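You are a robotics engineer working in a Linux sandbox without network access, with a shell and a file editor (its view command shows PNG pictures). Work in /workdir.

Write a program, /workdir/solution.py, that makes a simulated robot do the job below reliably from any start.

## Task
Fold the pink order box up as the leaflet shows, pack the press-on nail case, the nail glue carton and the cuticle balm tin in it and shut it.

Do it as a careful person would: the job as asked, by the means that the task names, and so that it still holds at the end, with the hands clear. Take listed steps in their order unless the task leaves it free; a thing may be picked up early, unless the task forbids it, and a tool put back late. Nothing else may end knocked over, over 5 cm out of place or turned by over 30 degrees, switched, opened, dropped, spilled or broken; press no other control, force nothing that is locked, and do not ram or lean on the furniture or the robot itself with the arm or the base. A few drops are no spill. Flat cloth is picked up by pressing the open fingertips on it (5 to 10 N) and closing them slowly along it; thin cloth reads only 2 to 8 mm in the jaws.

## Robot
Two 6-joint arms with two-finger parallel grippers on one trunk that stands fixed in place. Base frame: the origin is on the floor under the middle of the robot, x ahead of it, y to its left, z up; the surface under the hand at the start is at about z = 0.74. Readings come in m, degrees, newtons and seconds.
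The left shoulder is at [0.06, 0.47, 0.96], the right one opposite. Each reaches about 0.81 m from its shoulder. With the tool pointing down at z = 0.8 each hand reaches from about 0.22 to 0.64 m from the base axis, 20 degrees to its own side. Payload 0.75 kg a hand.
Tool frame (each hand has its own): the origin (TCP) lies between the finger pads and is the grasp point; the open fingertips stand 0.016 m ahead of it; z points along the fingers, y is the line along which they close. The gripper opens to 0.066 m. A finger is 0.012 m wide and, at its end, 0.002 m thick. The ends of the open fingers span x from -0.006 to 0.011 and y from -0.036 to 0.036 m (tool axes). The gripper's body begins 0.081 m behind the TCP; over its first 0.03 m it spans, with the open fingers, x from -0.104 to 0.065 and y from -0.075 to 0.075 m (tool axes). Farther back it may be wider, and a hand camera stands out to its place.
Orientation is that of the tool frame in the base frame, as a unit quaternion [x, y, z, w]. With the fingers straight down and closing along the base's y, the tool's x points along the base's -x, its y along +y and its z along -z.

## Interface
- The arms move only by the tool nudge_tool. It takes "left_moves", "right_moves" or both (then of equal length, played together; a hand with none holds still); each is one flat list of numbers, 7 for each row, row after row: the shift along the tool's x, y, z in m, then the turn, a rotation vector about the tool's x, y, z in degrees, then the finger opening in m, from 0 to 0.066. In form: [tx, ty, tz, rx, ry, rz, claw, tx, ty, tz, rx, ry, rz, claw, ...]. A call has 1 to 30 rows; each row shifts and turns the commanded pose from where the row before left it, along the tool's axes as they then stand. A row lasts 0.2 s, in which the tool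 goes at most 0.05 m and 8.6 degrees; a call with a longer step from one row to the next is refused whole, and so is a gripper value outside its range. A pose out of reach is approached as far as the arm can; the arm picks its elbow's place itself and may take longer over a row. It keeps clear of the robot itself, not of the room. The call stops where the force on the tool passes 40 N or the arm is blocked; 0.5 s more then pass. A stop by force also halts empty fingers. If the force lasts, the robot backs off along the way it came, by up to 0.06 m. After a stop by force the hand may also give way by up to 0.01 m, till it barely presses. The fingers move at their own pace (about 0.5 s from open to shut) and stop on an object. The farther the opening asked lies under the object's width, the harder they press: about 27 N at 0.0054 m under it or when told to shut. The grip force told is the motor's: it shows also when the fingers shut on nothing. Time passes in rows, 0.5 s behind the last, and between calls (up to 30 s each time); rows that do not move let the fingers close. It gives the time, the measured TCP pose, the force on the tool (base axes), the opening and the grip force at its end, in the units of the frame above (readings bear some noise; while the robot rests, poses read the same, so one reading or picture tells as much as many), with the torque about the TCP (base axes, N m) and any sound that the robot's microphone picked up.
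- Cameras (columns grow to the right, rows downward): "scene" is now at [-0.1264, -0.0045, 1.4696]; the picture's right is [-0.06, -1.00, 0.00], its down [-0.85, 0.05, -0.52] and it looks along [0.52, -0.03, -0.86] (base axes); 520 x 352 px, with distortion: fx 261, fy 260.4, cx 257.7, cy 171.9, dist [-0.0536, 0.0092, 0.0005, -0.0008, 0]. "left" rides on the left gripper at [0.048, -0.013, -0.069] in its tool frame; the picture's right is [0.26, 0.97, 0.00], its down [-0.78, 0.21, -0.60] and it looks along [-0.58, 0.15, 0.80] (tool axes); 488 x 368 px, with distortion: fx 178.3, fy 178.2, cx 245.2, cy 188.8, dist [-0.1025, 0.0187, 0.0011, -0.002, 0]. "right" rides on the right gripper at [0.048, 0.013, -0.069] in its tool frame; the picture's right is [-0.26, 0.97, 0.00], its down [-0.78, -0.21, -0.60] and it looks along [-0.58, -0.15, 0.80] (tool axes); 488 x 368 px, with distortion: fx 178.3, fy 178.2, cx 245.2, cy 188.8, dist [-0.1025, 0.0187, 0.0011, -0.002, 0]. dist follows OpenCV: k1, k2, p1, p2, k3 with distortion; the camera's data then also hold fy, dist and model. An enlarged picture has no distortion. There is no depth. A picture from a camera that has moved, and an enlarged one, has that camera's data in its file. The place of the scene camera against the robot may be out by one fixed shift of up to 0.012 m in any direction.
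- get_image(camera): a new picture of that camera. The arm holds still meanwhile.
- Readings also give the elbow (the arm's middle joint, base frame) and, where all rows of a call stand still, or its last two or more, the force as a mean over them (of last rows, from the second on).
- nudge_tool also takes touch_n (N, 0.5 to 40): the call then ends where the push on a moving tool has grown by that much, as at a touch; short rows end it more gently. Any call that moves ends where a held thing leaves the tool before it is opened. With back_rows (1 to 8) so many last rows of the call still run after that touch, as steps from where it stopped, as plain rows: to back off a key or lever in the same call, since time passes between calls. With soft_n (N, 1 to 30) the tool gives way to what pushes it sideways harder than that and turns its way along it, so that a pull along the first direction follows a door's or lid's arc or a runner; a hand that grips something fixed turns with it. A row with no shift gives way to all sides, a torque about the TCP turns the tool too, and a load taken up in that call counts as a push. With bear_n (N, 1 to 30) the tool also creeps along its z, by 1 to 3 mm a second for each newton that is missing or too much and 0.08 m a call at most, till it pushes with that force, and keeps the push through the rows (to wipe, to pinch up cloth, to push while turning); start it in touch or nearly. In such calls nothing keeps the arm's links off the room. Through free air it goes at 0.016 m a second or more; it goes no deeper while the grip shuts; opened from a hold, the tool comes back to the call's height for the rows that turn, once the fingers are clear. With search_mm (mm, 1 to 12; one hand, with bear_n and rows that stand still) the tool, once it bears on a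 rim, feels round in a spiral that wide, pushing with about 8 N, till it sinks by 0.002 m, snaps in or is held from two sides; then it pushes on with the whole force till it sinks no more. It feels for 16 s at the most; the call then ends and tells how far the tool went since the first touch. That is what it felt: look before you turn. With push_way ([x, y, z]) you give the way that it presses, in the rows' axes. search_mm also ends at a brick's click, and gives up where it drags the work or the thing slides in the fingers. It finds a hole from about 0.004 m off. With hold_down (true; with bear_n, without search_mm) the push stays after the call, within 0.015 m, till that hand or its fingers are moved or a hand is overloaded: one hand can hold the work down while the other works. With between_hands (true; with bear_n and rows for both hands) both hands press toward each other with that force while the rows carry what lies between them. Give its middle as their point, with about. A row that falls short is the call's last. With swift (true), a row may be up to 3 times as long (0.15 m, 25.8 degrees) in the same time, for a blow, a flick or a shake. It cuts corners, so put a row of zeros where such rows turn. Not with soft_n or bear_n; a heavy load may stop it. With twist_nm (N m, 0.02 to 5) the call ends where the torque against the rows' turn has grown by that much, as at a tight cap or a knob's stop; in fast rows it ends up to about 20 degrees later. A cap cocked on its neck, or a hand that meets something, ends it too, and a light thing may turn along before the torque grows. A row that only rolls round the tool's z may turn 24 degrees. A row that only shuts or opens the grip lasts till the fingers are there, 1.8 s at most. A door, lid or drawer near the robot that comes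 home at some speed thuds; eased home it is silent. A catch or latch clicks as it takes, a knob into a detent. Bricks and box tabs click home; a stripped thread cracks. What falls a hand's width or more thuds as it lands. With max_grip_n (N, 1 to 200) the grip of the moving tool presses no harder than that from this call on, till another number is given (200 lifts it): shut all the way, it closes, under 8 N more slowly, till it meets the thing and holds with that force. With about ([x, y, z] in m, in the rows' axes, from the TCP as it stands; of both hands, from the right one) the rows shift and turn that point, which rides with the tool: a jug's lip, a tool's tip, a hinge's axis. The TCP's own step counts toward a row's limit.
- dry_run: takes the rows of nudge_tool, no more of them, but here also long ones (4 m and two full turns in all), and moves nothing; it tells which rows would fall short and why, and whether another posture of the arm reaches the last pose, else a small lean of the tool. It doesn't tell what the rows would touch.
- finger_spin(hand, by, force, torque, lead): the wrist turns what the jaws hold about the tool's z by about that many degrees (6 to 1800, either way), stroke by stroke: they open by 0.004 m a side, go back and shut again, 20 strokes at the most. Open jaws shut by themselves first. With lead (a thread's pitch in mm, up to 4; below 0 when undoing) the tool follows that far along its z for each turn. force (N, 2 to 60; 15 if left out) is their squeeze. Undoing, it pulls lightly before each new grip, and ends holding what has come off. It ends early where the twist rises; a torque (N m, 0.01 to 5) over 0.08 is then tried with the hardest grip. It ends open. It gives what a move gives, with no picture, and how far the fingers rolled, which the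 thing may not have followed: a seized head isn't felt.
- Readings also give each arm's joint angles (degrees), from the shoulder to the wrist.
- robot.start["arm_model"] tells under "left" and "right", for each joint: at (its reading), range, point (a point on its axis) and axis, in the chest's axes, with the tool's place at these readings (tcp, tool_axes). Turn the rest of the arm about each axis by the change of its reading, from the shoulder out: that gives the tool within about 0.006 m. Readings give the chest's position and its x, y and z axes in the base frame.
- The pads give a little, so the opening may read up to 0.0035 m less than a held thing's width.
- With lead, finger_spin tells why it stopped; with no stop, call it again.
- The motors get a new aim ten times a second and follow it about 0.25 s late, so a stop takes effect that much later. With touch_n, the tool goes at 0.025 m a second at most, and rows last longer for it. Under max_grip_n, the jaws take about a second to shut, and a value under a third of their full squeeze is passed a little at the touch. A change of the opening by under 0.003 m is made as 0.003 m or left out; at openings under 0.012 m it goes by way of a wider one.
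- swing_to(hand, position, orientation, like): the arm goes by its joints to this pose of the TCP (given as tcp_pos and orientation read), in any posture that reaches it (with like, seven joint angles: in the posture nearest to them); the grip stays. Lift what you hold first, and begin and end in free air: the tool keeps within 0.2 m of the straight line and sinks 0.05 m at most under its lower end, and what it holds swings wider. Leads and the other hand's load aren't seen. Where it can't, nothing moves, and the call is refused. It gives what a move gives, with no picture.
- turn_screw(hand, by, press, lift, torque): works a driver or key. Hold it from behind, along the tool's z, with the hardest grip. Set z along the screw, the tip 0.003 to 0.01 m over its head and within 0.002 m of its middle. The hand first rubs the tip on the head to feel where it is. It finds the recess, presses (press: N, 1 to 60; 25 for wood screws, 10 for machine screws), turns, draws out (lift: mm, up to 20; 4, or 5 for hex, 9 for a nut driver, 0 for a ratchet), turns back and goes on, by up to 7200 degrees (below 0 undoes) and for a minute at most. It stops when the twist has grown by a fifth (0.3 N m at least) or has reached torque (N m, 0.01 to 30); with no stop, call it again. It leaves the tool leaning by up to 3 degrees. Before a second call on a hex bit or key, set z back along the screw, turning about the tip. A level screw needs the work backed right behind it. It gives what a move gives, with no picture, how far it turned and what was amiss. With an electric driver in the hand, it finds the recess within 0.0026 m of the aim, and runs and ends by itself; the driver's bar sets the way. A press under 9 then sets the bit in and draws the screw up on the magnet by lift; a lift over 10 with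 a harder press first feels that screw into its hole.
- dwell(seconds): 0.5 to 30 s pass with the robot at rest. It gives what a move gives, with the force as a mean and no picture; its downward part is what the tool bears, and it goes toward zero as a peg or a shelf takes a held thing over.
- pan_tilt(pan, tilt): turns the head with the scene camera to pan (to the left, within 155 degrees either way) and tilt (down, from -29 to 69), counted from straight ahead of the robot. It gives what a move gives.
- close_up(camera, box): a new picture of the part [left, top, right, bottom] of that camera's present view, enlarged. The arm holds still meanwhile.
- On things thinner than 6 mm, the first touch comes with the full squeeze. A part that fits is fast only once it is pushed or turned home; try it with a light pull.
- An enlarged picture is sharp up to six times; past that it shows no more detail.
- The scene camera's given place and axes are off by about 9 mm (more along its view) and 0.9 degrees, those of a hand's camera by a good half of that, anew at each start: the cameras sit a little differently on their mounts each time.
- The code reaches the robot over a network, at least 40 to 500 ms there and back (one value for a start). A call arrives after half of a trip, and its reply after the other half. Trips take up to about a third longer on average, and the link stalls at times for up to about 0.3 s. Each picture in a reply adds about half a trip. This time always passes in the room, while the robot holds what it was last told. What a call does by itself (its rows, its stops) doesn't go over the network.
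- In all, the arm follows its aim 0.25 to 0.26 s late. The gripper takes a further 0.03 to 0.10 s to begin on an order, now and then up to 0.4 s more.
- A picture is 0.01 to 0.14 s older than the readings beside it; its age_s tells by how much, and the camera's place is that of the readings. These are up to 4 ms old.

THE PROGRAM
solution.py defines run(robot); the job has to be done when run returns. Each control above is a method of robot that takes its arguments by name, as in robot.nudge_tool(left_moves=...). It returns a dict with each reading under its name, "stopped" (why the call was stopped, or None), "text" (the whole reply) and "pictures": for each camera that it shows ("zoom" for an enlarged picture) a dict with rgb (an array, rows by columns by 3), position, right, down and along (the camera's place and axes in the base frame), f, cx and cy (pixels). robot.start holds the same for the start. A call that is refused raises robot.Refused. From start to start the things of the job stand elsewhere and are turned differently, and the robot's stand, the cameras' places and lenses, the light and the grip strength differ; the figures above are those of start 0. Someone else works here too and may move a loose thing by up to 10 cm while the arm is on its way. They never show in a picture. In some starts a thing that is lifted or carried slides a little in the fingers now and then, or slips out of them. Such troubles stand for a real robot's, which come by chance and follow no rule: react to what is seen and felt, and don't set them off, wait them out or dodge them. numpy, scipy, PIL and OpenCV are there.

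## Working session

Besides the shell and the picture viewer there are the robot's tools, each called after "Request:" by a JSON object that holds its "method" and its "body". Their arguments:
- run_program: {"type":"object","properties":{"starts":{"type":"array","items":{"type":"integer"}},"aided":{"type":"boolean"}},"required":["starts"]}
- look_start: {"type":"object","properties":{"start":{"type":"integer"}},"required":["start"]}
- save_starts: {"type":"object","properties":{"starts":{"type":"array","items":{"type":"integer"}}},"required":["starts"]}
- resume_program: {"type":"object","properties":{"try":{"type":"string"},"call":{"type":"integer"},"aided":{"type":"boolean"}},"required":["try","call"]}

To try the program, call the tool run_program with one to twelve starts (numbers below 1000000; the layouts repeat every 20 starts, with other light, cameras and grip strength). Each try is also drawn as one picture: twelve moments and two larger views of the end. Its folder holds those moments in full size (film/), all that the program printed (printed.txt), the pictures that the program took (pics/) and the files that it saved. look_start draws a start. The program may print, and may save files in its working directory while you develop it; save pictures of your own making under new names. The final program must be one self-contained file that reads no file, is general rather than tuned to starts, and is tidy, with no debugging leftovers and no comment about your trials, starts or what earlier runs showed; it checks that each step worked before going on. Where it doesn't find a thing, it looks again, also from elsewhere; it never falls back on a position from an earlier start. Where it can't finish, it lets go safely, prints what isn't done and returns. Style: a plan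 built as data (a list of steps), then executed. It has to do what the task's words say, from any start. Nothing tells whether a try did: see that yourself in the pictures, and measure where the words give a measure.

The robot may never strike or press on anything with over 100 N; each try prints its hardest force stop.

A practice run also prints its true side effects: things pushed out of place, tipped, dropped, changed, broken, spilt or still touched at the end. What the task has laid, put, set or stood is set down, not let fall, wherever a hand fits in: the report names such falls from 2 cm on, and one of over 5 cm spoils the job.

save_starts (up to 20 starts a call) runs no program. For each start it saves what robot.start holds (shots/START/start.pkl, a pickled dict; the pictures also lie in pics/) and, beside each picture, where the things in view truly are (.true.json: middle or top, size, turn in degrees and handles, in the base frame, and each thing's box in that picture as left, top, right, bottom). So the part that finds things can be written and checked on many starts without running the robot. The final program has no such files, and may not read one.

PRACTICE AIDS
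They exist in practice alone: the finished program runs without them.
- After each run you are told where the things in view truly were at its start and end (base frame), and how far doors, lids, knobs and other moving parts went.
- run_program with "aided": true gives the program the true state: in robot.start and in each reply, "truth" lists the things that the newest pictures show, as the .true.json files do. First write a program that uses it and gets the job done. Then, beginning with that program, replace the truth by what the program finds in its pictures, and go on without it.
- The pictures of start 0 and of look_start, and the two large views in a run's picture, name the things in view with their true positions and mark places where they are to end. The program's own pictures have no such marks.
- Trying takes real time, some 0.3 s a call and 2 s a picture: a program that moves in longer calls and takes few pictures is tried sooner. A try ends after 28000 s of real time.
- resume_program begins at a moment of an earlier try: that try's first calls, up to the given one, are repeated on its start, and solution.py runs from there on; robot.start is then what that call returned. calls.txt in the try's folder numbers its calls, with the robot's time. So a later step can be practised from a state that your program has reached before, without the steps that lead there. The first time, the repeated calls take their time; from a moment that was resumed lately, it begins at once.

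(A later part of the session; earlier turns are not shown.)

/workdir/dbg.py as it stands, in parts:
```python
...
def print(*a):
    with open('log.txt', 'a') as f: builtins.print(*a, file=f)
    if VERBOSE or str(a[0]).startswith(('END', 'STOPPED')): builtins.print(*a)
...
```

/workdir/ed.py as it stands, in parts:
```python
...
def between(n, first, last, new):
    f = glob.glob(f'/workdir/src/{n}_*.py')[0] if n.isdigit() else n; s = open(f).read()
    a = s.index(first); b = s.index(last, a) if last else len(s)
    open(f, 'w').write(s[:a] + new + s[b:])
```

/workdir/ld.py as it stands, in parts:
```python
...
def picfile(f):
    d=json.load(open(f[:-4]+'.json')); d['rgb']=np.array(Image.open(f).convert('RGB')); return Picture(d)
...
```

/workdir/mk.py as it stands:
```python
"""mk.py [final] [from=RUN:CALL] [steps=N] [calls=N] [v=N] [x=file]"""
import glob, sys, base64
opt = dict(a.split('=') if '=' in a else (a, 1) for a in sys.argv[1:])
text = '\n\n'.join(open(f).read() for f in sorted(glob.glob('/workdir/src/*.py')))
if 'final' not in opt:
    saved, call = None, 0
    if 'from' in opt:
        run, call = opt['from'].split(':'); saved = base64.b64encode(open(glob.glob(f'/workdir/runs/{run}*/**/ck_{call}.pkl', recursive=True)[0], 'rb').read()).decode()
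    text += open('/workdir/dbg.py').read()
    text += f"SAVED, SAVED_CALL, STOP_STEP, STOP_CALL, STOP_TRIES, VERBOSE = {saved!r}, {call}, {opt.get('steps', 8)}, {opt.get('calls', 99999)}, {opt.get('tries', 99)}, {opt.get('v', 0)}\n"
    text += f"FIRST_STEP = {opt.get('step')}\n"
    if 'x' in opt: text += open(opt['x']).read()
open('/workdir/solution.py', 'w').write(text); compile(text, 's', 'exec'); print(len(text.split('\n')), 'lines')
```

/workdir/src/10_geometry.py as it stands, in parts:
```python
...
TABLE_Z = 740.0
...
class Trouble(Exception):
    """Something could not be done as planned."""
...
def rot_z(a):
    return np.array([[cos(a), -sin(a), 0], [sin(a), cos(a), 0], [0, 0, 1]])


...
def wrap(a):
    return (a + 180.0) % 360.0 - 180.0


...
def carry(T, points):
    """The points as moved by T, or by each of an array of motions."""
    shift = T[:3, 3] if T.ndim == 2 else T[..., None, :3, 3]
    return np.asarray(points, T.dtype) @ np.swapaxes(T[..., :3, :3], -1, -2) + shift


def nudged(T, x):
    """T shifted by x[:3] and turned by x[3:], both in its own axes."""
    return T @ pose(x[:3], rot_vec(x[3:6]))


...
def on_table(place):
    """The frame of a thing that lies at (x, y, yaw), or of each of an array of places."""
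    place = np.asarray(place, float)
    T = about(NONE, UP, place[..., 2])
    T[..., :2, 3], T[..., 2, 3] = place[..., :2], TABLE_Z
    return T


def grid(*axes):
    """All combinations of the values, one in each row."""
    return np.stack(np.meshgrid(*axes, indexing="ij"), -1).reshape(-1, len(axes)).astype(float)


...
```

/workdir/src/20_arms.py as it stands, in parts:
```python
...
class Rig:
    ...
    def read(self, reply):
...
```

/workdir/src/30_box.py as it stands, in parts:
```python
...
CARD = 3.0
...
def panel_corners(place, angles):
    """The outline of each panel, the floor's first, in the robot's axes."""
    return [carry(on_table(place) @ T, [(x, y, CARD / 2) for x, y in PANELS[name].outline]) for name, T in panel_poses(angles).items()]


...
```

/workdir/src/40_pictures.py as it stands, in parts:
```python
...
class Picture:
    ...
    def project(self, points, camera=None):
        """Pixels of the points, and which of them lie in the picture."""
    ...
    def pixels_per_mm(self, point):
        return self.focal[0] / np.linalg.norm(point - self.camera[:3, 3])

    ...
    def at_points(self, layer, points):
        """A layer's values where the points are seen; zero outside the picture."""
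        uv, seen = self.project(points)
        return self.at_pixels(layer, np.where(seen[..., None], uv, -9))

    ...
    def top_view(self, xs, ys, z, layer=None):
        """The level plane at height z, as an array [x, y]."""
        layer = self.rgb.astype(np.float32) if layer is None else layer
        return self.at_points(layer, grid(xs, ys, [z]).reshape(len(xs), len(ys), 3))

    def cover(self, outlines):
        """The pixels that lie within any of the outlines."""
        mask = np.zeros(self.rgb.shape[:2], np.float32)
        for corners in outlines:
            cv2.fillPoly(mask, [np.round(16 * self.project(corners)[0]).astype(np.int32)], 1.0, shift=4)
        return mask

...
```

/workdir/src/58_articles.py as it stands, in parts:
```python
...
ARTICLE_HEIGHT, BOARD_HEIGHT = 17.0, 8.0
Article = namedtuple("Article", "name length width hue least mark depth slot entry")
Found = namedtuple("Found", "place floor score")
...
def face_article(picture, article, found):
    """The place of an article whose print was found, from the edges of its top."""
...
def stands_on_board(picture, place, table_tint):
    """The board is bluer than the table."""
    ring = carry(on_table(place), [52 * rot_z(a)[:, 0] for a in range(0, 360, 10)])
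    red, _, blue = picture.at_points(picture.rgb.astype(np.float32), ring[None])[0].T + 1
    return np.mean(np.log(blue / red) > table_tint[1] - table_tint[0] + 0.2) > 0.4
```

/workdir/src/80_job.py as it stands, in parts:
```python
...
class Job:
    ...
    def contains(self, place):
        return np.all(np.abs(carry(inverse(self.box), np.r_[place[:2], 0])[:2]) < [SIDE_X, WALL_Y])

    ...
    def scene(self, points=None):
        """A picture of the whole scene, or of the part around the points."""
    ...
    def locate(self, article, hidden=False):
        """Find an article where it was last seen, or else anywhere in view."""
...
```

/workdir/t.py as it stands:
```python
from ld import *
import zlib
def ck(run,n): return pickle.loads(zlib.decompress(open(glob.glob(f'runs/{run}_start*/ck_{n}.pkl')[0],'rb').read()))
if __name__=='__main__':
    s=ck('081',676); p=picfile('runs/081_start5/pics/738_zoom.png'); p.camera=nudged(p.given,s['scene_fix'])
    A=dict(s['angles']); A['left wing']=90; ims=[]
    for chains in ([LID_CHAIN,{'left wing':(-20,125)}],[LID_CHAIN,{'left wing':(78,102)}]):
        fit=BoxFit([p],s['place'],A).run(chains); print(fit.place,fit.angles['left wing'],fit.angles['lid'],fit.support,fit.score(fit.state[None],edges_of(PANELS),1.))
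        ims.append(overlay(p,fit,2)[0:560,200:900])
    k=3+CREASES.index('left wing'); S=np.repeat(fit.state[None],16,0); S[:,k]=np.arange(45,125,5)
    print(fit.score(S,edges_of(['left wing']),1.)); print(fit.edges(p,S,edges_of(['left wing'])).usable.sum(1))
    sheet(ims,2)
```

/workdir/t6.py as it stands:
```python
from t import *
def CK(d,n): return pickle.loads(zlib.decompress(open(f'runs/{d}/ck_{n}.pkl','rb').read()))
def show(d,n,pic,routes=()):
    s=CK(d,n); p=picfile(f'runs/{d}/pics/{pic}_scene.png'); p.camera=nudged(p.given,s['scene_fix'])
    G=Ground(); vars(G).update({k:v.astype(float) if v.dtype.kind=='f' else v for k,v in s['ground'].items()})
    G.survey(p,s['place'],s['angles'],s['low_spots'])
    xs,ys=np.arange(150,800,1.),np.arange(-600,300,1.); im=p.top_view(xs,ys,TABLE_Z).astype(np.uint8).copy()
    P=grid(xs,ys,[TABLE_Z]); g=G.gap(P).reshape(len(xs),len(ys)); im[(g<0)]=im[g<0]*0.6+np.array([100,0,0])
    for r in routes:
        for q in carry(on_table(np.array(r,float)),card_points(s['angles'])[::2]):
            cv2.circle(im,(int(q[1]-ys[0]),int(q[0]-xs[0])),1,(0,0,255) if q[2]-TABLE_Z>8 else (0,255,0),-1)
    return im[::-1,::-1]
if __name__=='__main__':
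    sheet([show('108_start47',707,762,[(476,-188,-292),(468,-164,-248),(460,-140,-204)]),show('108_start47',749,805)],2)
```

View /workdir/v/a.png

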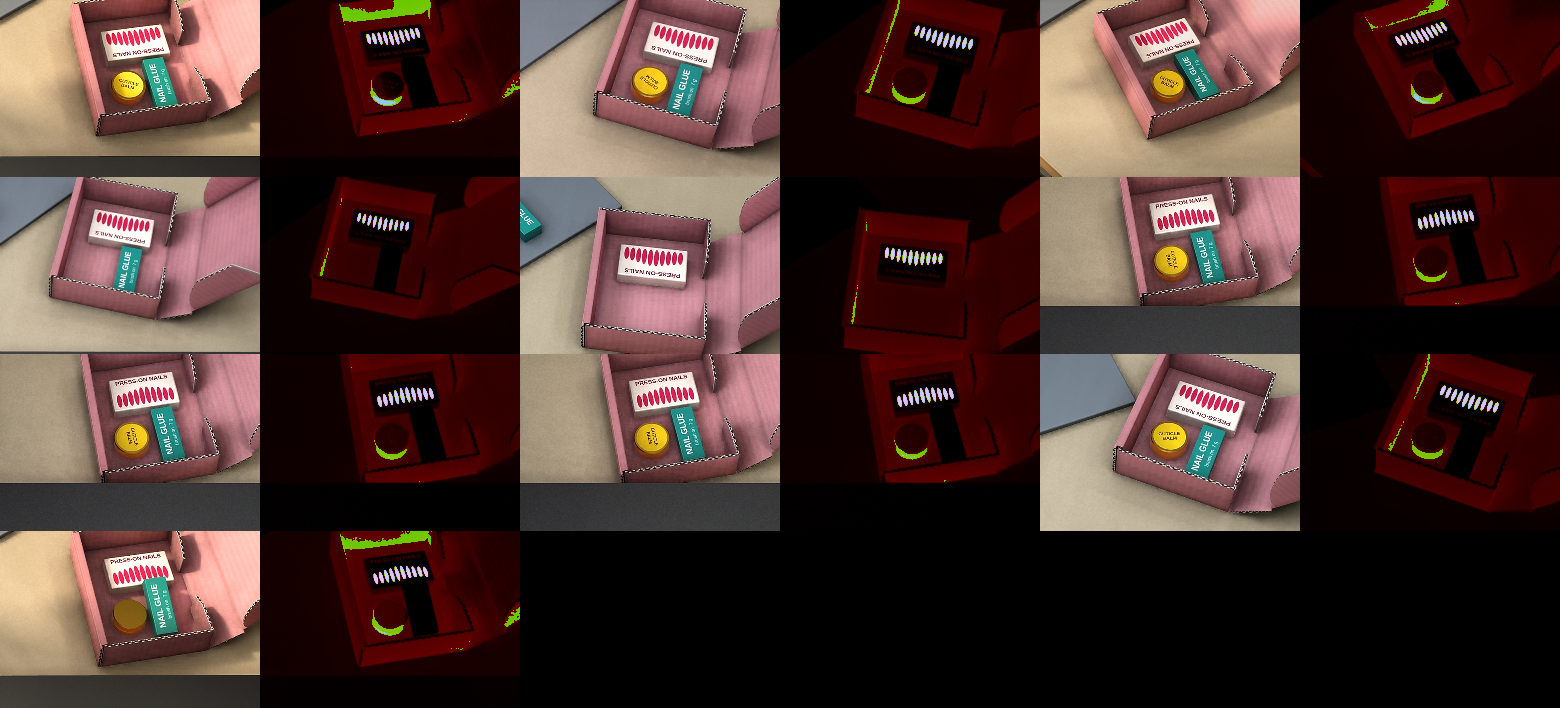

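```bash
cd /workdir && cat > t14.py <<'E'
from t6 import *
import glob
for d in sorted(glob.glob('runs/112_start*'))+sorted(glob.glob('runs/108_start*'))+sorted(glob.glob('runs/10[0-4]_start*')):
    cks=sorted(int(f.split('_')[-1][:-4]) for f in glob.glob(d+'/ck_*.pkl'))
    if not cks or cks[0]>100: continue
    s=CK(d[5:],cks[0]); place=s['found'].get('press-on nail case')
    if place is None: print(d,'none'); continue
    place=place[0]; out=[]
    for f in sorted(glob.glob(d+'/pics/*_zoom.png')+glob.glob(d+'/pics/*_scene.png'),key=lambda f:int(f.split('/')[-1].split('_')[0]))[:40]:
        if '000_' in f: continue
        p=picfile(f); p.camera=nudged(p.given,s['scene_fix']); P=carry(on_table(place),grid(np.arange(-28,29),np.arange(-6,7),[25]))
        if not p.project(P)[1].all(): continue
        v=p.at_points(p.rgb.astype(np.float32),P.reshape(57,13,3)); h=(v[...,0]-v[...,1])/np.maximum(v.mean(2),35); h=cv2.dilate(h,np.ones((7,3),np.uint8))
        out.append((int(p.focal[0]),round(float(np.median(h)),2)))
    print(d,sorted(dict(out).items()))
E
python3 t14.py
```

```text
runs/112_start70 [(275, 0.93), (664, 1.52), (673, 1.53), (674, 0.14), (675, 1.52), (679, 1.52), (683, 0.13), (733, 0.07), (734, 1.55), (735, 1.56), (739, 1.51), (779, 1.55), (782, 0.08), (797, 1.57), (802, 1.55)]
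runs/112_start71 [(239, 1.0), (746, 1.91), (752, 1.92), (753, 1.97), (756, 1.92), (759, 1.93), (760, 1.95), (796, 0.06), (797, 1.93), (801, 0.08)]
runs/112_start72 [(230, 0.77), (710, 1.4), (712, 1.4), (716, 0.45), (717, 0.05), (723, 0.05), (734, 1.42), (740, 0.02), (743, 1.44), (751, 1.45), (755, 1.17)]
runs/112_start73 [(270, 1.0), (721, 1.78), (744, 0.02), (750, 1.8), (753, 0.0), (763, 0.01), (767, 1.82), (843, 1.79), (864, 1.79), (867, 1.78), (870, 1.8)]
runs/108_start43 [(249, 0.96), (731, 1.65), (732, 1.65), (738, 1.65), (739, 1.67), (744, 1.67), (745, 1.67), (748, 1.68)]
runs/108_start46 [(243, 0.8), (716, 1.37), (723, 1.37), (724, -0.0), (725, 1.39), (726, 1.35), (730, 0.19), (735, 1.39), (736, 1.4), (737, 1.35), (758, 1.38)]
runs/108_start47 [(293, 0.2), (681, 0.19), (685, 0.17), (688, 0.21), (690, 0.01), (695, 0.2), (697, 1.54), (704, 1.56), (707, 1.55), (709, 0.05), (714, 0.02), (718, 1.55), (843, 0.02), (847, 0.18)]
runs/108_start48 [(237, 0.9), (672, 1.81), (695, 1.84), (701, 0.09), (706, 1.86), (707, 0.38), (760, 0.07), (761, 1.83), (765, 1.85)]
runs/100_start26 [(739, 1.53)]
runs/102_start26 [(739, 1.54)]
runs/103_start26 [(739, 1.53)]
```

```bash
cd /workdir && cp -r src dev/src_112 && cat ed.py && cat > e.py <<'E'
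from ed import *
between('58','# hue weighs','def face_article','''# hue weighs red, green and blue; mark is the outline of what has that hue, depth how far down that reaches.
# An article is lowered at its entry, where it has most room, and then moved to its slot, clear of wings and flap.
ARTICLES = [
    Article("press-on nail case", 80, 45, (1, -1, 0), 0.97, grid([-32, 32], [-8, 8]), 0.0, (-31, 2, 90), (-31, 2, 90)),
    Article("nail glue carton", 70, 26, (-1, 0.5, 0.5), 0.5, grid([-35, 35], [-13, 13]), ARTICLE_HEIGHT, (30, 21, 0), (36, 21, 0)),
    Article("cuticle balm tin", 42, 42, (0.3, 0.7, -1), 0.62, [21 * rot_z(a)[:2, 0] for a in range(0, 360, 20)], ARTICLE_HEIGHT,
            (30, -19, 90), (30, -25, 90))]
SEARCH_AREAS = [(x, y, 0) for y in (20, -300, 340) for x in (450, 740)]


def disc(radius):
    return cv2.getStructuringElement(cv2.MORPH_ELLIPSE, (2 * int(radius) + 1,) * 2)


def match_article(picture, article, middle, reach, floor, step, walls=()):
    """The best place for the article within reach of the middle, if it stood that far above the table.

    The walls may hide a part of it."""
    top, half = TABLE_Z + floor + ARTICLE_HEIGHT, int(68 / step)
    scale, around = picture.pixels_per_mm(np.r_[middle[:2], top]), np.arange(-half - int(reach / step), half + int(reach / step) + 1) * step
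    blurred = cv2.GaussianBlur(picture.rgb.astype(np.float32), (0, 0), 0.6 * scale)
    hue = cv2.morphologyEx(blurred @ np.array(article.hue, np.float32) / np.maximum(blurred.mean(2), 35), cv2.MORPH_CLOSE, disc(1 + 3 * scale))
    hue, hidden = (picture.top_view(middle[0] + around, middle[1] + around, top, layer) for layer in (hue, picture.cover(walls)))
    votes, eye = np.clip((hue - article.least) / 0.15, -1, 1), picture.camera[:3, 3]
    foot = (eye[:2] - middle[:2]) * article.depth / (eye[2] - top)
    best = Found(None, floor, 0.0)
    for yaw in np.arange(0, 180, 2 * step) if article.length > article.width else [0]:
        corners = np.array(article.mark) @ rot_z(yaw)[:2, :2].T
        outline = np.round((np.vstack([corners, corners + foot])[:, ::-1] / step + half) * 16).astype(np.int32)
        shape = cv2.fillConvexPoly(np.zeros((2 * half + 1,) * 2, np.float32), cv2.convexHull(outline), 1.0, shift=4)
        inside, outside = (cv2.matchTemplate(layer, part / part.sum(), cv2.TM_CCORR) for layer, part in
                           ((np.maximum(votes, hidden - 1), shape), (votes, cv2.dilate(shape, disc(7 / step)) - shape)))
        score = (inside - outside) / 2
        i, j = np.unravel_index(score.argmax(), score.shape)
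        if score[i, j] > best.score:
            best = Found(np.array([middle[0] + around[i + half], middle[1] + around[j + half], yaw]), floor, float(score[i, j]))
    return best


''')
between('80','    def locate(','    def find_blank','''    def locate(self, article, hidden=False):
        """Find an article where it was last seen, or else in the box, or else anywhere on the table."""
        def look(place, reach):
            return self.scene(carry(on_table(place), grid([-reach, reach], [-reach, reach], [10])))

        def near(place):
            picture = look(place, 75)
            floor = CARD if self.contains(place) else BOARD_HEIGHT * stands_on_board(picture, place, self.ground.tint)
            found = match_article(picture, article, place, 24, floor, 1.0, panel_corners(self.place, self.angles)[1:])
            return found if article.depth or found.score < 0.3 else face_article(picture, article, found)

        found = near(self.found[article.name].place) if article.name in self.found else Found(None, 0, 0)
        for area in [self.place, *SEARCH_AREAS][:2 if hidden else None]:
            if found.score < 0.55:
                rough = match_article(look(np.r_[area[:2], 0], 200), article, area, 170, BOARD_HEIGHT, 3.0)
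                found = max(found, near(rough.place) if rough.score > 0.2 else found, key=lambda found: found.score)
        if found.score >= (0.45 if hidden else 0.3):
            self.found[article.name] = found
        elif not hidden:
            raise Trouble(f"the {article.name} was not found")
        return found

    def survey(self):
        self.overview = self.scene()
        for article in ARTICLES:
            found = self.locate(article, hidden=True)
            if found.score > 0.45 and not self.contains(found.place):
                self.low_spots.append(found.place[:2])
        self.ground.survey(self.overview, self.place, self.angles, self.low_spots)

''')
E
python3 e.py; cat src/45_room.py | sed -n 40,112p; cat > t15.py <<'E'
from t6 import *
import glob
old={'__name__':'o'}
for f in sorted(glob.glob('dev/src_112/*.py')): exec(open(f).read(),old)
E={a.name:[] for a in ARTICLES}
for d in sorted(glob.glob('runs/112_start*'))+sorted(glob.glob('runs/108_start*')):
    cks=sorted(int(f.split('_')[-1][:-4]) for f in glob.glob(d+'/ck_*.pkl'))
    S=[CK(d[5:],c) for c in cks]
    fs=sorted(glob.glob(d+'/pics/*_zoom.png'),key=lambda f:int(f.split('/')[-1].split('_')[0]))
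    for f in fs:
        p=picfile(f); p.camera=nudged(p.given,S[-1]['scene_fix'])
        if p.focal[0]<1000: continue
        for a,oa in zip(ARTICLES,old['ARTICLES']):
            pl={tuple(s['found'][a.name][0].round(-1)):s['found'][a.name] for s in S if a.name in s['found']}
            c=[v for v in pl.values() if np.abs(p.project(np.r_[v[0][:2],TABLE_Z+10])[0]-p.size/2).max()<25]
            if not c: continue
            place,floor,_=c[-1]
            o=old['match_article'](p,oa,place,24,floor,1.0); n=match_article(p,a,place,24,floor,1.0)
            if o.score<.3 and n.score<.3: continue
            if not a.depth:
                o=old['face_article'](p,oa,o) if o.score else o; n=face_article(p,a,n) if n.score else n
            e=(n.place-o.place) if n.score and o.score else np.full(3,99.); e[2]=wrap(2*e[2])/2
            E[a.name].append([*e,o.score,n.score])
            if np.abs(e[:2]).max()>2 or n.score<0.6: print(f[5:],a.name[:8],e,round(o.score,2),round(n.score,2))
np.set_printoptions(precision=2)
for k,v in E.items(): v=np.array(v); print(k,len(v),np.median(v,0),np.percentile(np.abs(v[:,:3]),90,axis=0))
E
python3 t15.py
```

```text
"""tiny edit helper: from ed import *; sub('65', old, new)"""
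import glob
def sub(n, old, new, count=1):
    f = glob.glob(f'/workdir/src/{n}_*.py')[0] if n.isdigit() else n; s = open(f).read()
    assert s.count(old) >= 1 and (count == 0 or s.count(old) == count), (f, s.count(old), old[:60])
    open(f, 'w').write(s.replace(old, new))
def between(n, first, last, new):
    f = glob.glob(f'/workdir/src/{n}_*.py')[0] if n.isdigit() else n; s = open(f).read()
    a = s.index(first); b = s.index(last, a) if last else len(s)
    open(f, 'w').write(s[:a] + new + s[b:])
        return field[cell[..., 0], cell[..., 1], cell[..., 2]].min(-1, initial=60)

    local = carry(inverse(tools).astype(np.float32), points)
    gap = nearest(BODY_FIELD, local)
    if opening is None:
        return gap
    local[..., 1] = np.abs(local[..., 1]) - opening / 2
    return np.minimum(gap, nearest(FINGER_FIELD, local))


def plate_gap(points):
    """Distance of each point from the robot's own plate."""
    return np.maximum(points[..., 0] - PLATE_X, points[..., 2] - PLATE_TOP)


class Ground:
    """A map of what is not bare table. A patch with pink print on it is the leaflet and stands tall; the rest is low."""

    CELL, HIDDEN_X = 5.0, 245.0
    XS, YS = np.arange(0, 900, CELL), np.arange(-800, 800, CELL)

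    def __init__(self):
        self.taken = self.tall = np.zeros((len(self.XS), len(self.YS)), bool)
        self.low_gap = self.tall_gap = np.full(self.tall.shape, 999.0)
        self.tint = np.zeros(2)

    def survey(self, picture, place, angles, low_spots):
        def grown(mask, by):
            return cv2.dilate(mask.astype(np.uint8), cv2.getStructuringElement(cv2.MORPH_ELLIPSE, (2 * by + 1,) * 2)) > 0

        def signed_distance(mask):
            inside, outside = (cv2.distanceTransform(m.astype(np.uint8), cv2.DIST_L2, 5) for m in (mask, ~mask))
            return self.CELL * (np.minimum(outside, 200) - inside)

        view = cv2.blur(picture.top_view(self.XS, self.YS, TABLE_Z), (2, 2)) + 1
        box = grown(picture.top_view(self.XS, self.YS, TABLE_Z, picture.cover(panel_corners(place, angles))) > 0.3, 3)
        grey, tint = view.mean(2), np.log(view[..., ::2] / view[..., 1:2])
        ring = grown(box, 8) & ~box & (grey > 70)
        dark = grey < 0.42 * np.median(grey[ring])
        cells = grid(self.XS, self.YS).reshape(*grey.shape, 1, 2)
        in_view = cells[..., 0, 0] > self.HIDDEN_X
        self.tint = np.median(tint[ring], 0)
        other = in_view & ~box & ~grown(dark, 2) & (np.linalg.norm(tint - self.tint, axis=2) > 0.075)
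        other = ~grown(~grown(~grown(~other, 1), 4), 3)
        apart = np.linalg.norm(cells - np.reshape(low_spots, (-1, 2)), axis=-1).min(-1, initial=999) > 105
        patches = cv2.connectedComponents((other & apart).astype(np.uint8))[1]
        pink = pink_mask(view) & ~grown(box, 4) & (patches > 0)
        printed = (np.bincount(patches[pink], minlength=patches.max() + 1) > 40)[patches]
        self.taken = np.where(box, self.taken, other | dark & in_view)
        self.tall = np.where(box, self.tall, printed & grown(pink & printed, 22))
        self.low_gap, self.tall_gap = signed_distance(self.taken), signed_distance(self.tall)

    def gap(self, points):
        """Distance of each point from the things on the table and from its edge."""
        i = np.clip((points[..., 0] - self.XS[0]) / self.CELL + 0.5, 0, len(self.XS) - 1).astype(np.int16)
        j = np.clip((points[..., 1] - self.YS[0]) / self.CELL + 0.5, 0, len(self.YS) - 1).astype(np.int16)
        height = points[..., 2] - TABLE_Z
        return np.minimum(np.maximum(self.low_gap[i, j], height - 25), self.tall_gap[i, j] + np.maximum(height - 15, 0) / 2.3)

    def hand_room(self, tools):
        """For each tool pose, how far the gripper's body is from the table, the things on it and the plate."""
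        points = carry(tools, BODY_CORNERS)
        return np.minimum(np.minimum(self.gap(points), plate_gap(points) - 10), points[..., 2] - TABLE_Z - 5).min(-1)

    def box_gaps(self, frames, points):
        """For each of the box's frames, how far those points of it are from other things, and from the plate.

        Flat card fits under the plate."""
        placed = carry(frames, points)
        return np.min([self.gap(placed), plate_gap(placed) + np.where(points[:, 2] > 8, -10, 90)], -1, initial=99)

    def box_room(self, frames, points):
        return self.box_gaps(frames, points).min(0)
112_start70/pics/982_zoom.png cuticle  [1. 1. 0.] 0.39 0.39
112_start70/pics/984_zoom.png cuticle  [1. 1. 0.] 0.39 0.39
112_start70/pics/1014_zoom.png nail glu [-3.  1.  0.] 0.58 0.73
112_start71/pics/1030_zoom.png press-on [-0.9 -0.6  2. ] 0.34 0.47
112_start71/pics/1032_zoom.png press-on [ 33.2  20.1 -29. ] 0.43 0.15
112_start71/pics/1079_zoom.png press-on [-27.2   4.5  49. ] 0.38 0.2
108_start47/pics/985_zoom.png nail glu [12.  5. -2.] 0.53 0.59
108_start47/pics/987_zoom.png nail glu [12.  5. -2.] 0.52 0.59
108_start47/pics/999_zoom.png nail glu [3. 1. 0.] 0.44 0.51
108_start48/pics/1076_zoom.png nail glu [-2.  0.  0.] 0.32 0.38
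press-on nail case 38 [0.   0.   0.   0.66 0.84] [0.99 0.76 2.  ]
nail glue carton 29 [0.   0.   0.   0.66 0.79] [3. 1. 2.]
cuticle balm tin 21 [0.   0.   0.   0.82 0.83] [0. 1. 0.]
```

```bash
cd /workdir && cat x7.py xw.py; for s in 70 71 72 73; do echo "-- $s"; grep -A5 -E "front wall:|inner wall:" runs/112_start$s/log.txt | grep -E "wall|see|#" | sed -E 's/; the commanded.*//; s/ +/ /g' | cut -c1-130 | awk '!a[$0]++' | head -14; done; python3 mk.py from=112_start71:558 steps=3 tries=1 x=x7.py
```

```text
_go = Hand.go
def slow(h, *ws, **k):
    _go(h, *ws, **k)
    if h.holder:
        r = h.job.robot; r.truth = {}; r.get_image(camera=h.arm.name)
        a = ' '.join(f"{short(k[15:])} {t['now']:.1f}" for k, t in r.truth.items() if 'now' in t and abs(t['now'] - h.job.angles.get(k[15:], 0)) > 0.35 and 'ear' not in k)
        print(r.n, 'p', ws[-1].push, 'tip', h.rear_tip, 'G %.1f H %.0f' % (h.arm.squeeze, h.holder.load), a)
Hand.go = slow
def tab(job, arm, tag=''):
    job.robot.truth = {}
    job.robot.get_image(camera=arm.name)
    if not all('pink order box ' + n in job.robot.truth for n in ('front wall', 'wall top', 'inner wall')):
        t = dict(job.robot.truth); job.robot.close_up(camera='scene', box=PEEK(job)); job.robot.truth.update(t)
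    place, a = true_state(job.robot.truth, LAST or job.angles); LAST.update(a)
    E = inverse(job.box) @ job.D @ on_table(place) if place is not None else np.eye(4)
    p = on_panel(a, 'inner', 0, -166.8)
    print(f'  {tag} {job.robot.n} fti {a["front"]:.1f} {a["top"]:.1f} {a["inner"]:.1f} tab {p[1]:.1f} {p[2]:.1f} box', np.r_[E[1, 3]],
          'gap %.1f G %.0f' % (arm.gap, job.robot.reply[arm.name + '_grasp_force']), 'tip', tip_of(job, arm)[1:], '' if 'inner' in KNOWN else '?')
LAST = {}
def tip_of(job, arm):
    tips = [carry(inverse(job.box) @ arm.tool, TIP + s * arm.gap / 2 * Y) for s in (-1, 1)]
    return min(tips, key=lambda p: p[1])
def watch(cls):
    old = cls.perform
    def perf(self, hand, *style):
        go, dwell = Hand.go, Rig.dwell
        def slow(h, *ws, **k):
            for i, w in enumerate(ws):
                go(h, w, **(k if i == len(ws) - 1 else {**k, 'rest': 0, 'settle': False}))
                tab(h.job, h.arm, 'to %s p %s' % (carry(w.frame, -w.opening / 2 * Y)[1:], w.push[1:]))
        def dw(rig, s): dwell(rig, s); tab(hand.job, hand.arm, 'dwell')
        Hand.go, Rig.dwell = slow, dw
        try: old(self, hand, *style)
        finally: Hand.go, Rig.dwell = go, dwell
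    cls.perform = perf
-- 70
@443 t1040 front wall: L(-24,)1 m14 hold [ 0. 34. 3.] lean 32 cpu 1
 see 495 [0.77] mv 5 front 54 top 58
@495 t1190 inner wall: L(-8,)1 m7 hold [ 0. 34. 3.] lean 39 cpu 5
 # 531 ['stopped in row 2 (left hand): the force on the tool passed its limit at 40 N (the readings are from after the stop)
Trouble with the inner wall: a move was stopped: stopped in row 2 (left hand): the force on the tool passed its limit at 40 N (the
 see 542 [0.8] mv 8 front 53 top 70 inner 18
@542 t1255 inner wall: L(-8,)1 m10 hold [20. 34. 3.] lean 39 cpu 1
 # 559 ['stopped in row 12 (left hand): the held thing left the tool
 see 594 [0.9] mv 4 front 77 top 56 inner 58
@594 t1358 inner wall: L(-8,)1 m9 hold [ 0. 34. 3.] lean 39 cpu 1
 # 614 ['stopped in row 8 (left hand): the held thing left the tool
 # 627 ['heard: click, click']
 see 638 [0.91] mv 6 
 see 686 [0.89] mv 4 back -2 lid 14 flap 0
-- 71
@505 t1146 front wall: L(24,)1 m18 hold [ 0. 34. 3.] lean 32 cpu 1
 see 558 [0.93] mv 5 front 53 top 59
@558 t1284 inner wall: L(-8,)1 m7 hold [ 0. 34. 3.] lean 39 cpu 6
 # 588 ['stopped in row 11 (left hand): the held thing left the tool
 # 593 ['stopped in row 8 (left hand): the held thing left the tool
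 see 622 [0.79] mv 5 front 77 top 92 inner 87
@622 t1380 inner wall: L(-8,)1 m8 hold [20. 34. 3.] lean 39 cpu 1
 # 634 ['stopped in row 12 (left hand): the held thing left the tool
 # 638 ['stopped in row 8 (left hand): the held thing left the tool
 # 648 ['heard: click, click']
 see 659 [0.93] mv 8 
-- 72
@494 t1185 front wall: L(-24,)0 m18 hold [ 0. 34. 3.] lean 32 cpu 4
 see 564 [0.91] mv 5 front 53 top 60
@564 t1340 inner wall: L(-8,)1 m7 hold [ 0. 34. 3.] lean 39 cpu 6
 # 601 ['stopped in row 12 (left hand): the held thing left the tool
 see 650 [0.74] mv 5 front 79 top 92 inner 87
@650 t1466 inner wall: L(-8,)1 m13 hold [ 0. 34. 3.] lean 39 cpu 1
 # 667 ['stopped in row 8 (left hand): the held thing left the tool
 # 680 ['heard: click, click']
 see 692 [0.96] mv 6 
 see 736 [0.94] mv 2 back -2 lid 11 flap 0
-- 73
@467 t1124 front wall: L(-24,)1 m13 hold [ 0. 34. 3.] lean 32 cpu 1
 see 521 [0.96] mv 5 front 53 top 67
@521 t1283 inner wall: L(-8,)1 m9 hold [ 0. 34. 3.] lean 39 cpu 6
 # 560 ['stopped in row 12 (left hand): the held thing left the tool
 # 575 ['heard: click, click']
 see 587 [0.97] mv 7 
 see 634 [0.93] mv 4 back -2 lid 13 flap 1
2455 lines
```

Request:
{"method": "resume_program", "body": {"try": "112_start71", "call": 558, "aided": true}}

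```text
start 71: the program ran to its end; ended at 1378 s after 83 calls; force stops 0; side effects: none; picture: runs/113_start71/film.png
truly, at the start (base frame, m): pink order box middle [0.386, -0.123, 0.741], turned -130.0 degrees; press-on nail case middle [0.59, -0.03, 0.756], turned -141.0 degrees; pink order box inside top [0.387, -0.124, 0.743], turned -130.0 degrees; nail glue carton middle [0.54, 0.032, 0.756], turned -141.0 degrees; cuticle balm tin middle [0.492, 0.09, 0.756], turned -141.0 degrees; pink order box left front ear middle [0.383, 0.017, 0.741], turned to -0.0 degrees (shut 90.0, open 0.0); pink order box right back ear middle [0.386, -0.261, 0.741], turned to 0.0 degrees (shut 90.0, open 0.0); pink order box right side middle [0.318, -0.203, 0.741], turned to -0.0 degrees (shut 90.0, open 0.0); pink order box back wall middle [0.454, -0.181, 0.741], turned to -0.0 degrees (shut 90.0, open 0.0); pink order box inner wall middle [0.276, -0.03, 0.741], turned to 0.0 degrees (shut 90.0, open 0.0); pink order box wall top middle [0.296, -0.047, 0.741], turned to -0.0 degrees (shut 90.0, open 0.0); pink order box right lid wing middle [0.46, -0.31, 0.741], turned to 0.0 degrees (shut 90.0, open 0.0); pink order box front wall middle [0.317, -0.064, 0.741], turned to -0.0 degrees (shut 90.0, open 0.0); pink order box lid middle [0.519, -0.236, 0.741], turned to -0.0 degrees (shut 90.0, open 0.0); pink order box left side middle [0.454, -0.042, 0.741], turned to -0.0 degrees (shut 90.0, open 0.0); pink order box right front ear middle [0.247, -0.143, 0.741], turned to -0.0 degrees (shut 90.0, open 0.0)
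truly, at the end (base frame, m): pink order box middle [0.342, -0.093, 0.742], turned -161.0 degrees; press-on nail case middle [0.59, -0.03, 0.756], turned -141.0 degrees; pink order box inside top [0.343, -0.095, 0.743], turned -161.0 degrees; nail glue carton middle [0.54, 0.032, 0.756], turned -141.0 degrees; cuticle balm tin middle [0.492, 0.09, 0.756], turned -141.0 degrees; pink order box right lid wing middle [0.31, -0.293, 0.742], turned to 0.0 degrees (shut 90.0, open 0.0); pink order box lid flap middle [0.425, -0.335, 0.742], turned to 0.0 degrees (shut 90.0, open 0.0); pink order box lid middle [0.399, -0.259, 0.742], turned to -0.0 degrees (shut 90.0, open 0.0); pink order box right back ear middle [0.311, -0.171, 0.764], turned to 90.5 degrees (shut 90.0, open 0.0); pink order box back wall middle [0.371, -0.179, 0.742], turned to -0.0 degrees (shut 90.0, open 0.0); pink order box right side middle [0.265, -0.12, 0.765], turned to 91.1 degrees (shut 90.0, open 0.0); pink order box left lid wing middle [0.489, -0.231, 0.742], turned to 0.0 degrees (shut 90.0, open 0.0); pink order box left back ear middle [0.415, -0.136, 0.765], turned to 89.6 degrees (shut 90.0, open 0.0); order box leaflet middle [0.662, -0.423, 0.873], turned -148.0 degrees; pink order box wall top middle [0.322, -0.033, 0.788], turned to 94.6 degrees (shut 90.0, open 0.0); pink order box left side middle [0.419, -0.067, 0.765], turned to 90.6 degrees (shut 90.0, open 0.0)
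truly, parts that move: pink order box left front ear turns from 90 (shut) to 0 (open) degrees: -0 at the start, -70.4 to 156.8 on the way, 89.6 at the end; pink order box right back ear turns from 90 (shut) to 0 (open) degrees: 0 at the start, -56.1 to 157.5 on the way, 90.5 at the end; pink order box right side turns from 90 (shut) to 0 (open) degrees: -0 at the start, -0 to 153.8 on the way, 91.1 at the end; pink order box back wall turns from 90 (shut) to 0 (open) degrees: -0 at the start, -0.5 to 0.4 on the way, -0 at the end; pink order box inner wall turns from 90 (shut) to 0 (open) degrees: 0 at the start, 0 to 98.9 on the way, 84.5 at the end; pink order box wall top turns from 90 (shut) to 0 (open) degrees: -0 at the start, -0.2 to 99.7 on the way, 94.6 at the end; pink order box right lid wing turns from 90 (shut) to 0 (open) degrees: 0 at the start, 0 to 0 on the way, 0 at the end; pink order box front wall turns from 90 (shut) to 0 (open) degrees: -0 at the start, -3.7 to 91.4 on the way, 89.4 at the end
END 641 pics 24 t 1377.6
```

```bash
cd /workdir && sed -E 's/; the commanded.*//; s/ +/ /g' runs/113_start71/log.txt | cut -c1-170; ls runs/113_start71/pics | grep png | tr '\n' ' '
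```

```text
@558 t0 move R [ 366. -145. -165.] > [ 350. -121. -163.] > [ 334. -97. -161.] cpu 4
 D [ 1.2 -1. -0.4]
@558 t1290 inner wall: L(-8,)1 m7 hold [ 0. 34. 3.] lean 39 cpu 5
595 p [0. 0. 0.] tip [ 5. -101.9 21.9] G 0.0 H 24 iw 1.5 wt 58.7 fw 51.3 rs 91.6 ls 90.1
597 p [ 0. 5. -0.7] tip [ 5. -67.7 43.7] G 0.0 H 22 iw 1.5 wt 58.6 fw 90.8 rs 91.4 ls 89.9
599 p [ 0. 5. -1.] tip [ 2.9 -66.3 41.8] G 0.4 H 21 wt 58.6 iw 1.5 fw 87.3 rs 91.1 ls 89.7
 # 600 ['stopped in row 12 (left hand): the held thing left the tool
603 p [ 0. 2. -4.] tip [ 4.6 -64.3 14.6] G 1.4 H 19 iw 55.7 fw 90.5 wt 98.1 rs 91.1 ls 90.6
605 p [ 0. 2. -7.] tip [ 6.8 -64.3 4.2] G 0.0 H 20 iw 55.0 fw 90.1 wt 97.3 rs 91.1 ls 90.6
 # 606 ['heard: click, click', 'stopped in row 8 (left hand): the held thing left the tool
609 p [ 0. 0. -2.] tip [ 7. -66.2 6. ] G 0.0 H 18 fw 89.5 iw 98.5 wt 80.5 rs 91.1 ls 90.6
613 p [0. 0. 0.] tip [ 6.4 -64.6 4.8] G 0.0 H 17 iw 97.4 fw 89.5 wt 81.6 rs 91.1 ls 90.6
615 p [0. 0. 0.] tip [ 6.6 -70.5 59.8] G 0.0 H 16 wt 81.6 iw 97.4 fw 89.5 rs 91.1 ls 90.6
617 p [0. 0. 0.] tip [ 5.1 -56.6 62. ] G 23.5 H 16 wt 81.6 iw 97.4 fw 89.5 rs 91.1 ls 90.6
623 p [0. 0. 0.] tip [ 4.8 -56. 63.1] G 23.0 H 16 wt 81.6 iw 97.4 fw 89.5 rs 91.1 ls 90.6
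625 p [-0. -0. -5.] tip [ 4.8 -57.9 52.3] G 22.7 H 16 wt 81.8 iw 97.3 fw 89.8 rs 91.1 ls 90.6
627 p [ -0. -0. -11.] tip [ 4.8 -56.9 51.5] G 23.0 H 16 wt 89.8 iw 89.3 fw 90.5 rs 91.1 ls 90.6
629 p [ -0. -0. -17.] tip [ 4.7 -57.3 51. ] G 22.7 H 17 wt 94.5 fw 89.8 iw 84.6 rs 91.1 ls 90.6
631 p [0. 0. 0.] tip [ 3.9 -57.1 68.4] G 22.9 H 17 wt 94.6 fw 89.4 iw 84.5 rs 91.1 ls 90.6
633 p [0. 0. 0.] tip [ 5.3 -64.9 90.3] G 0.0 H 17 wt 94.6 iw 84.5 fw 89.4 rs 91.1 ls 90.6
END 641 pics 24 t 1377.6
610_zoom.png 611_scene.png 612_zoom.png 613_zoom.png 614_zoom.png 616_zoom.png 635_zoom.png 638_zoom.png 644_zoom.png 648_left.png 650_left.png 652_left.png 656_left.png 658_left.png 662_left.png 666_left.png 668_left.png 670_left.png 676_left.png 678_left.png 680_left.png 682_left.png 684_left.png 686_left.png 694_zoom.png 
```

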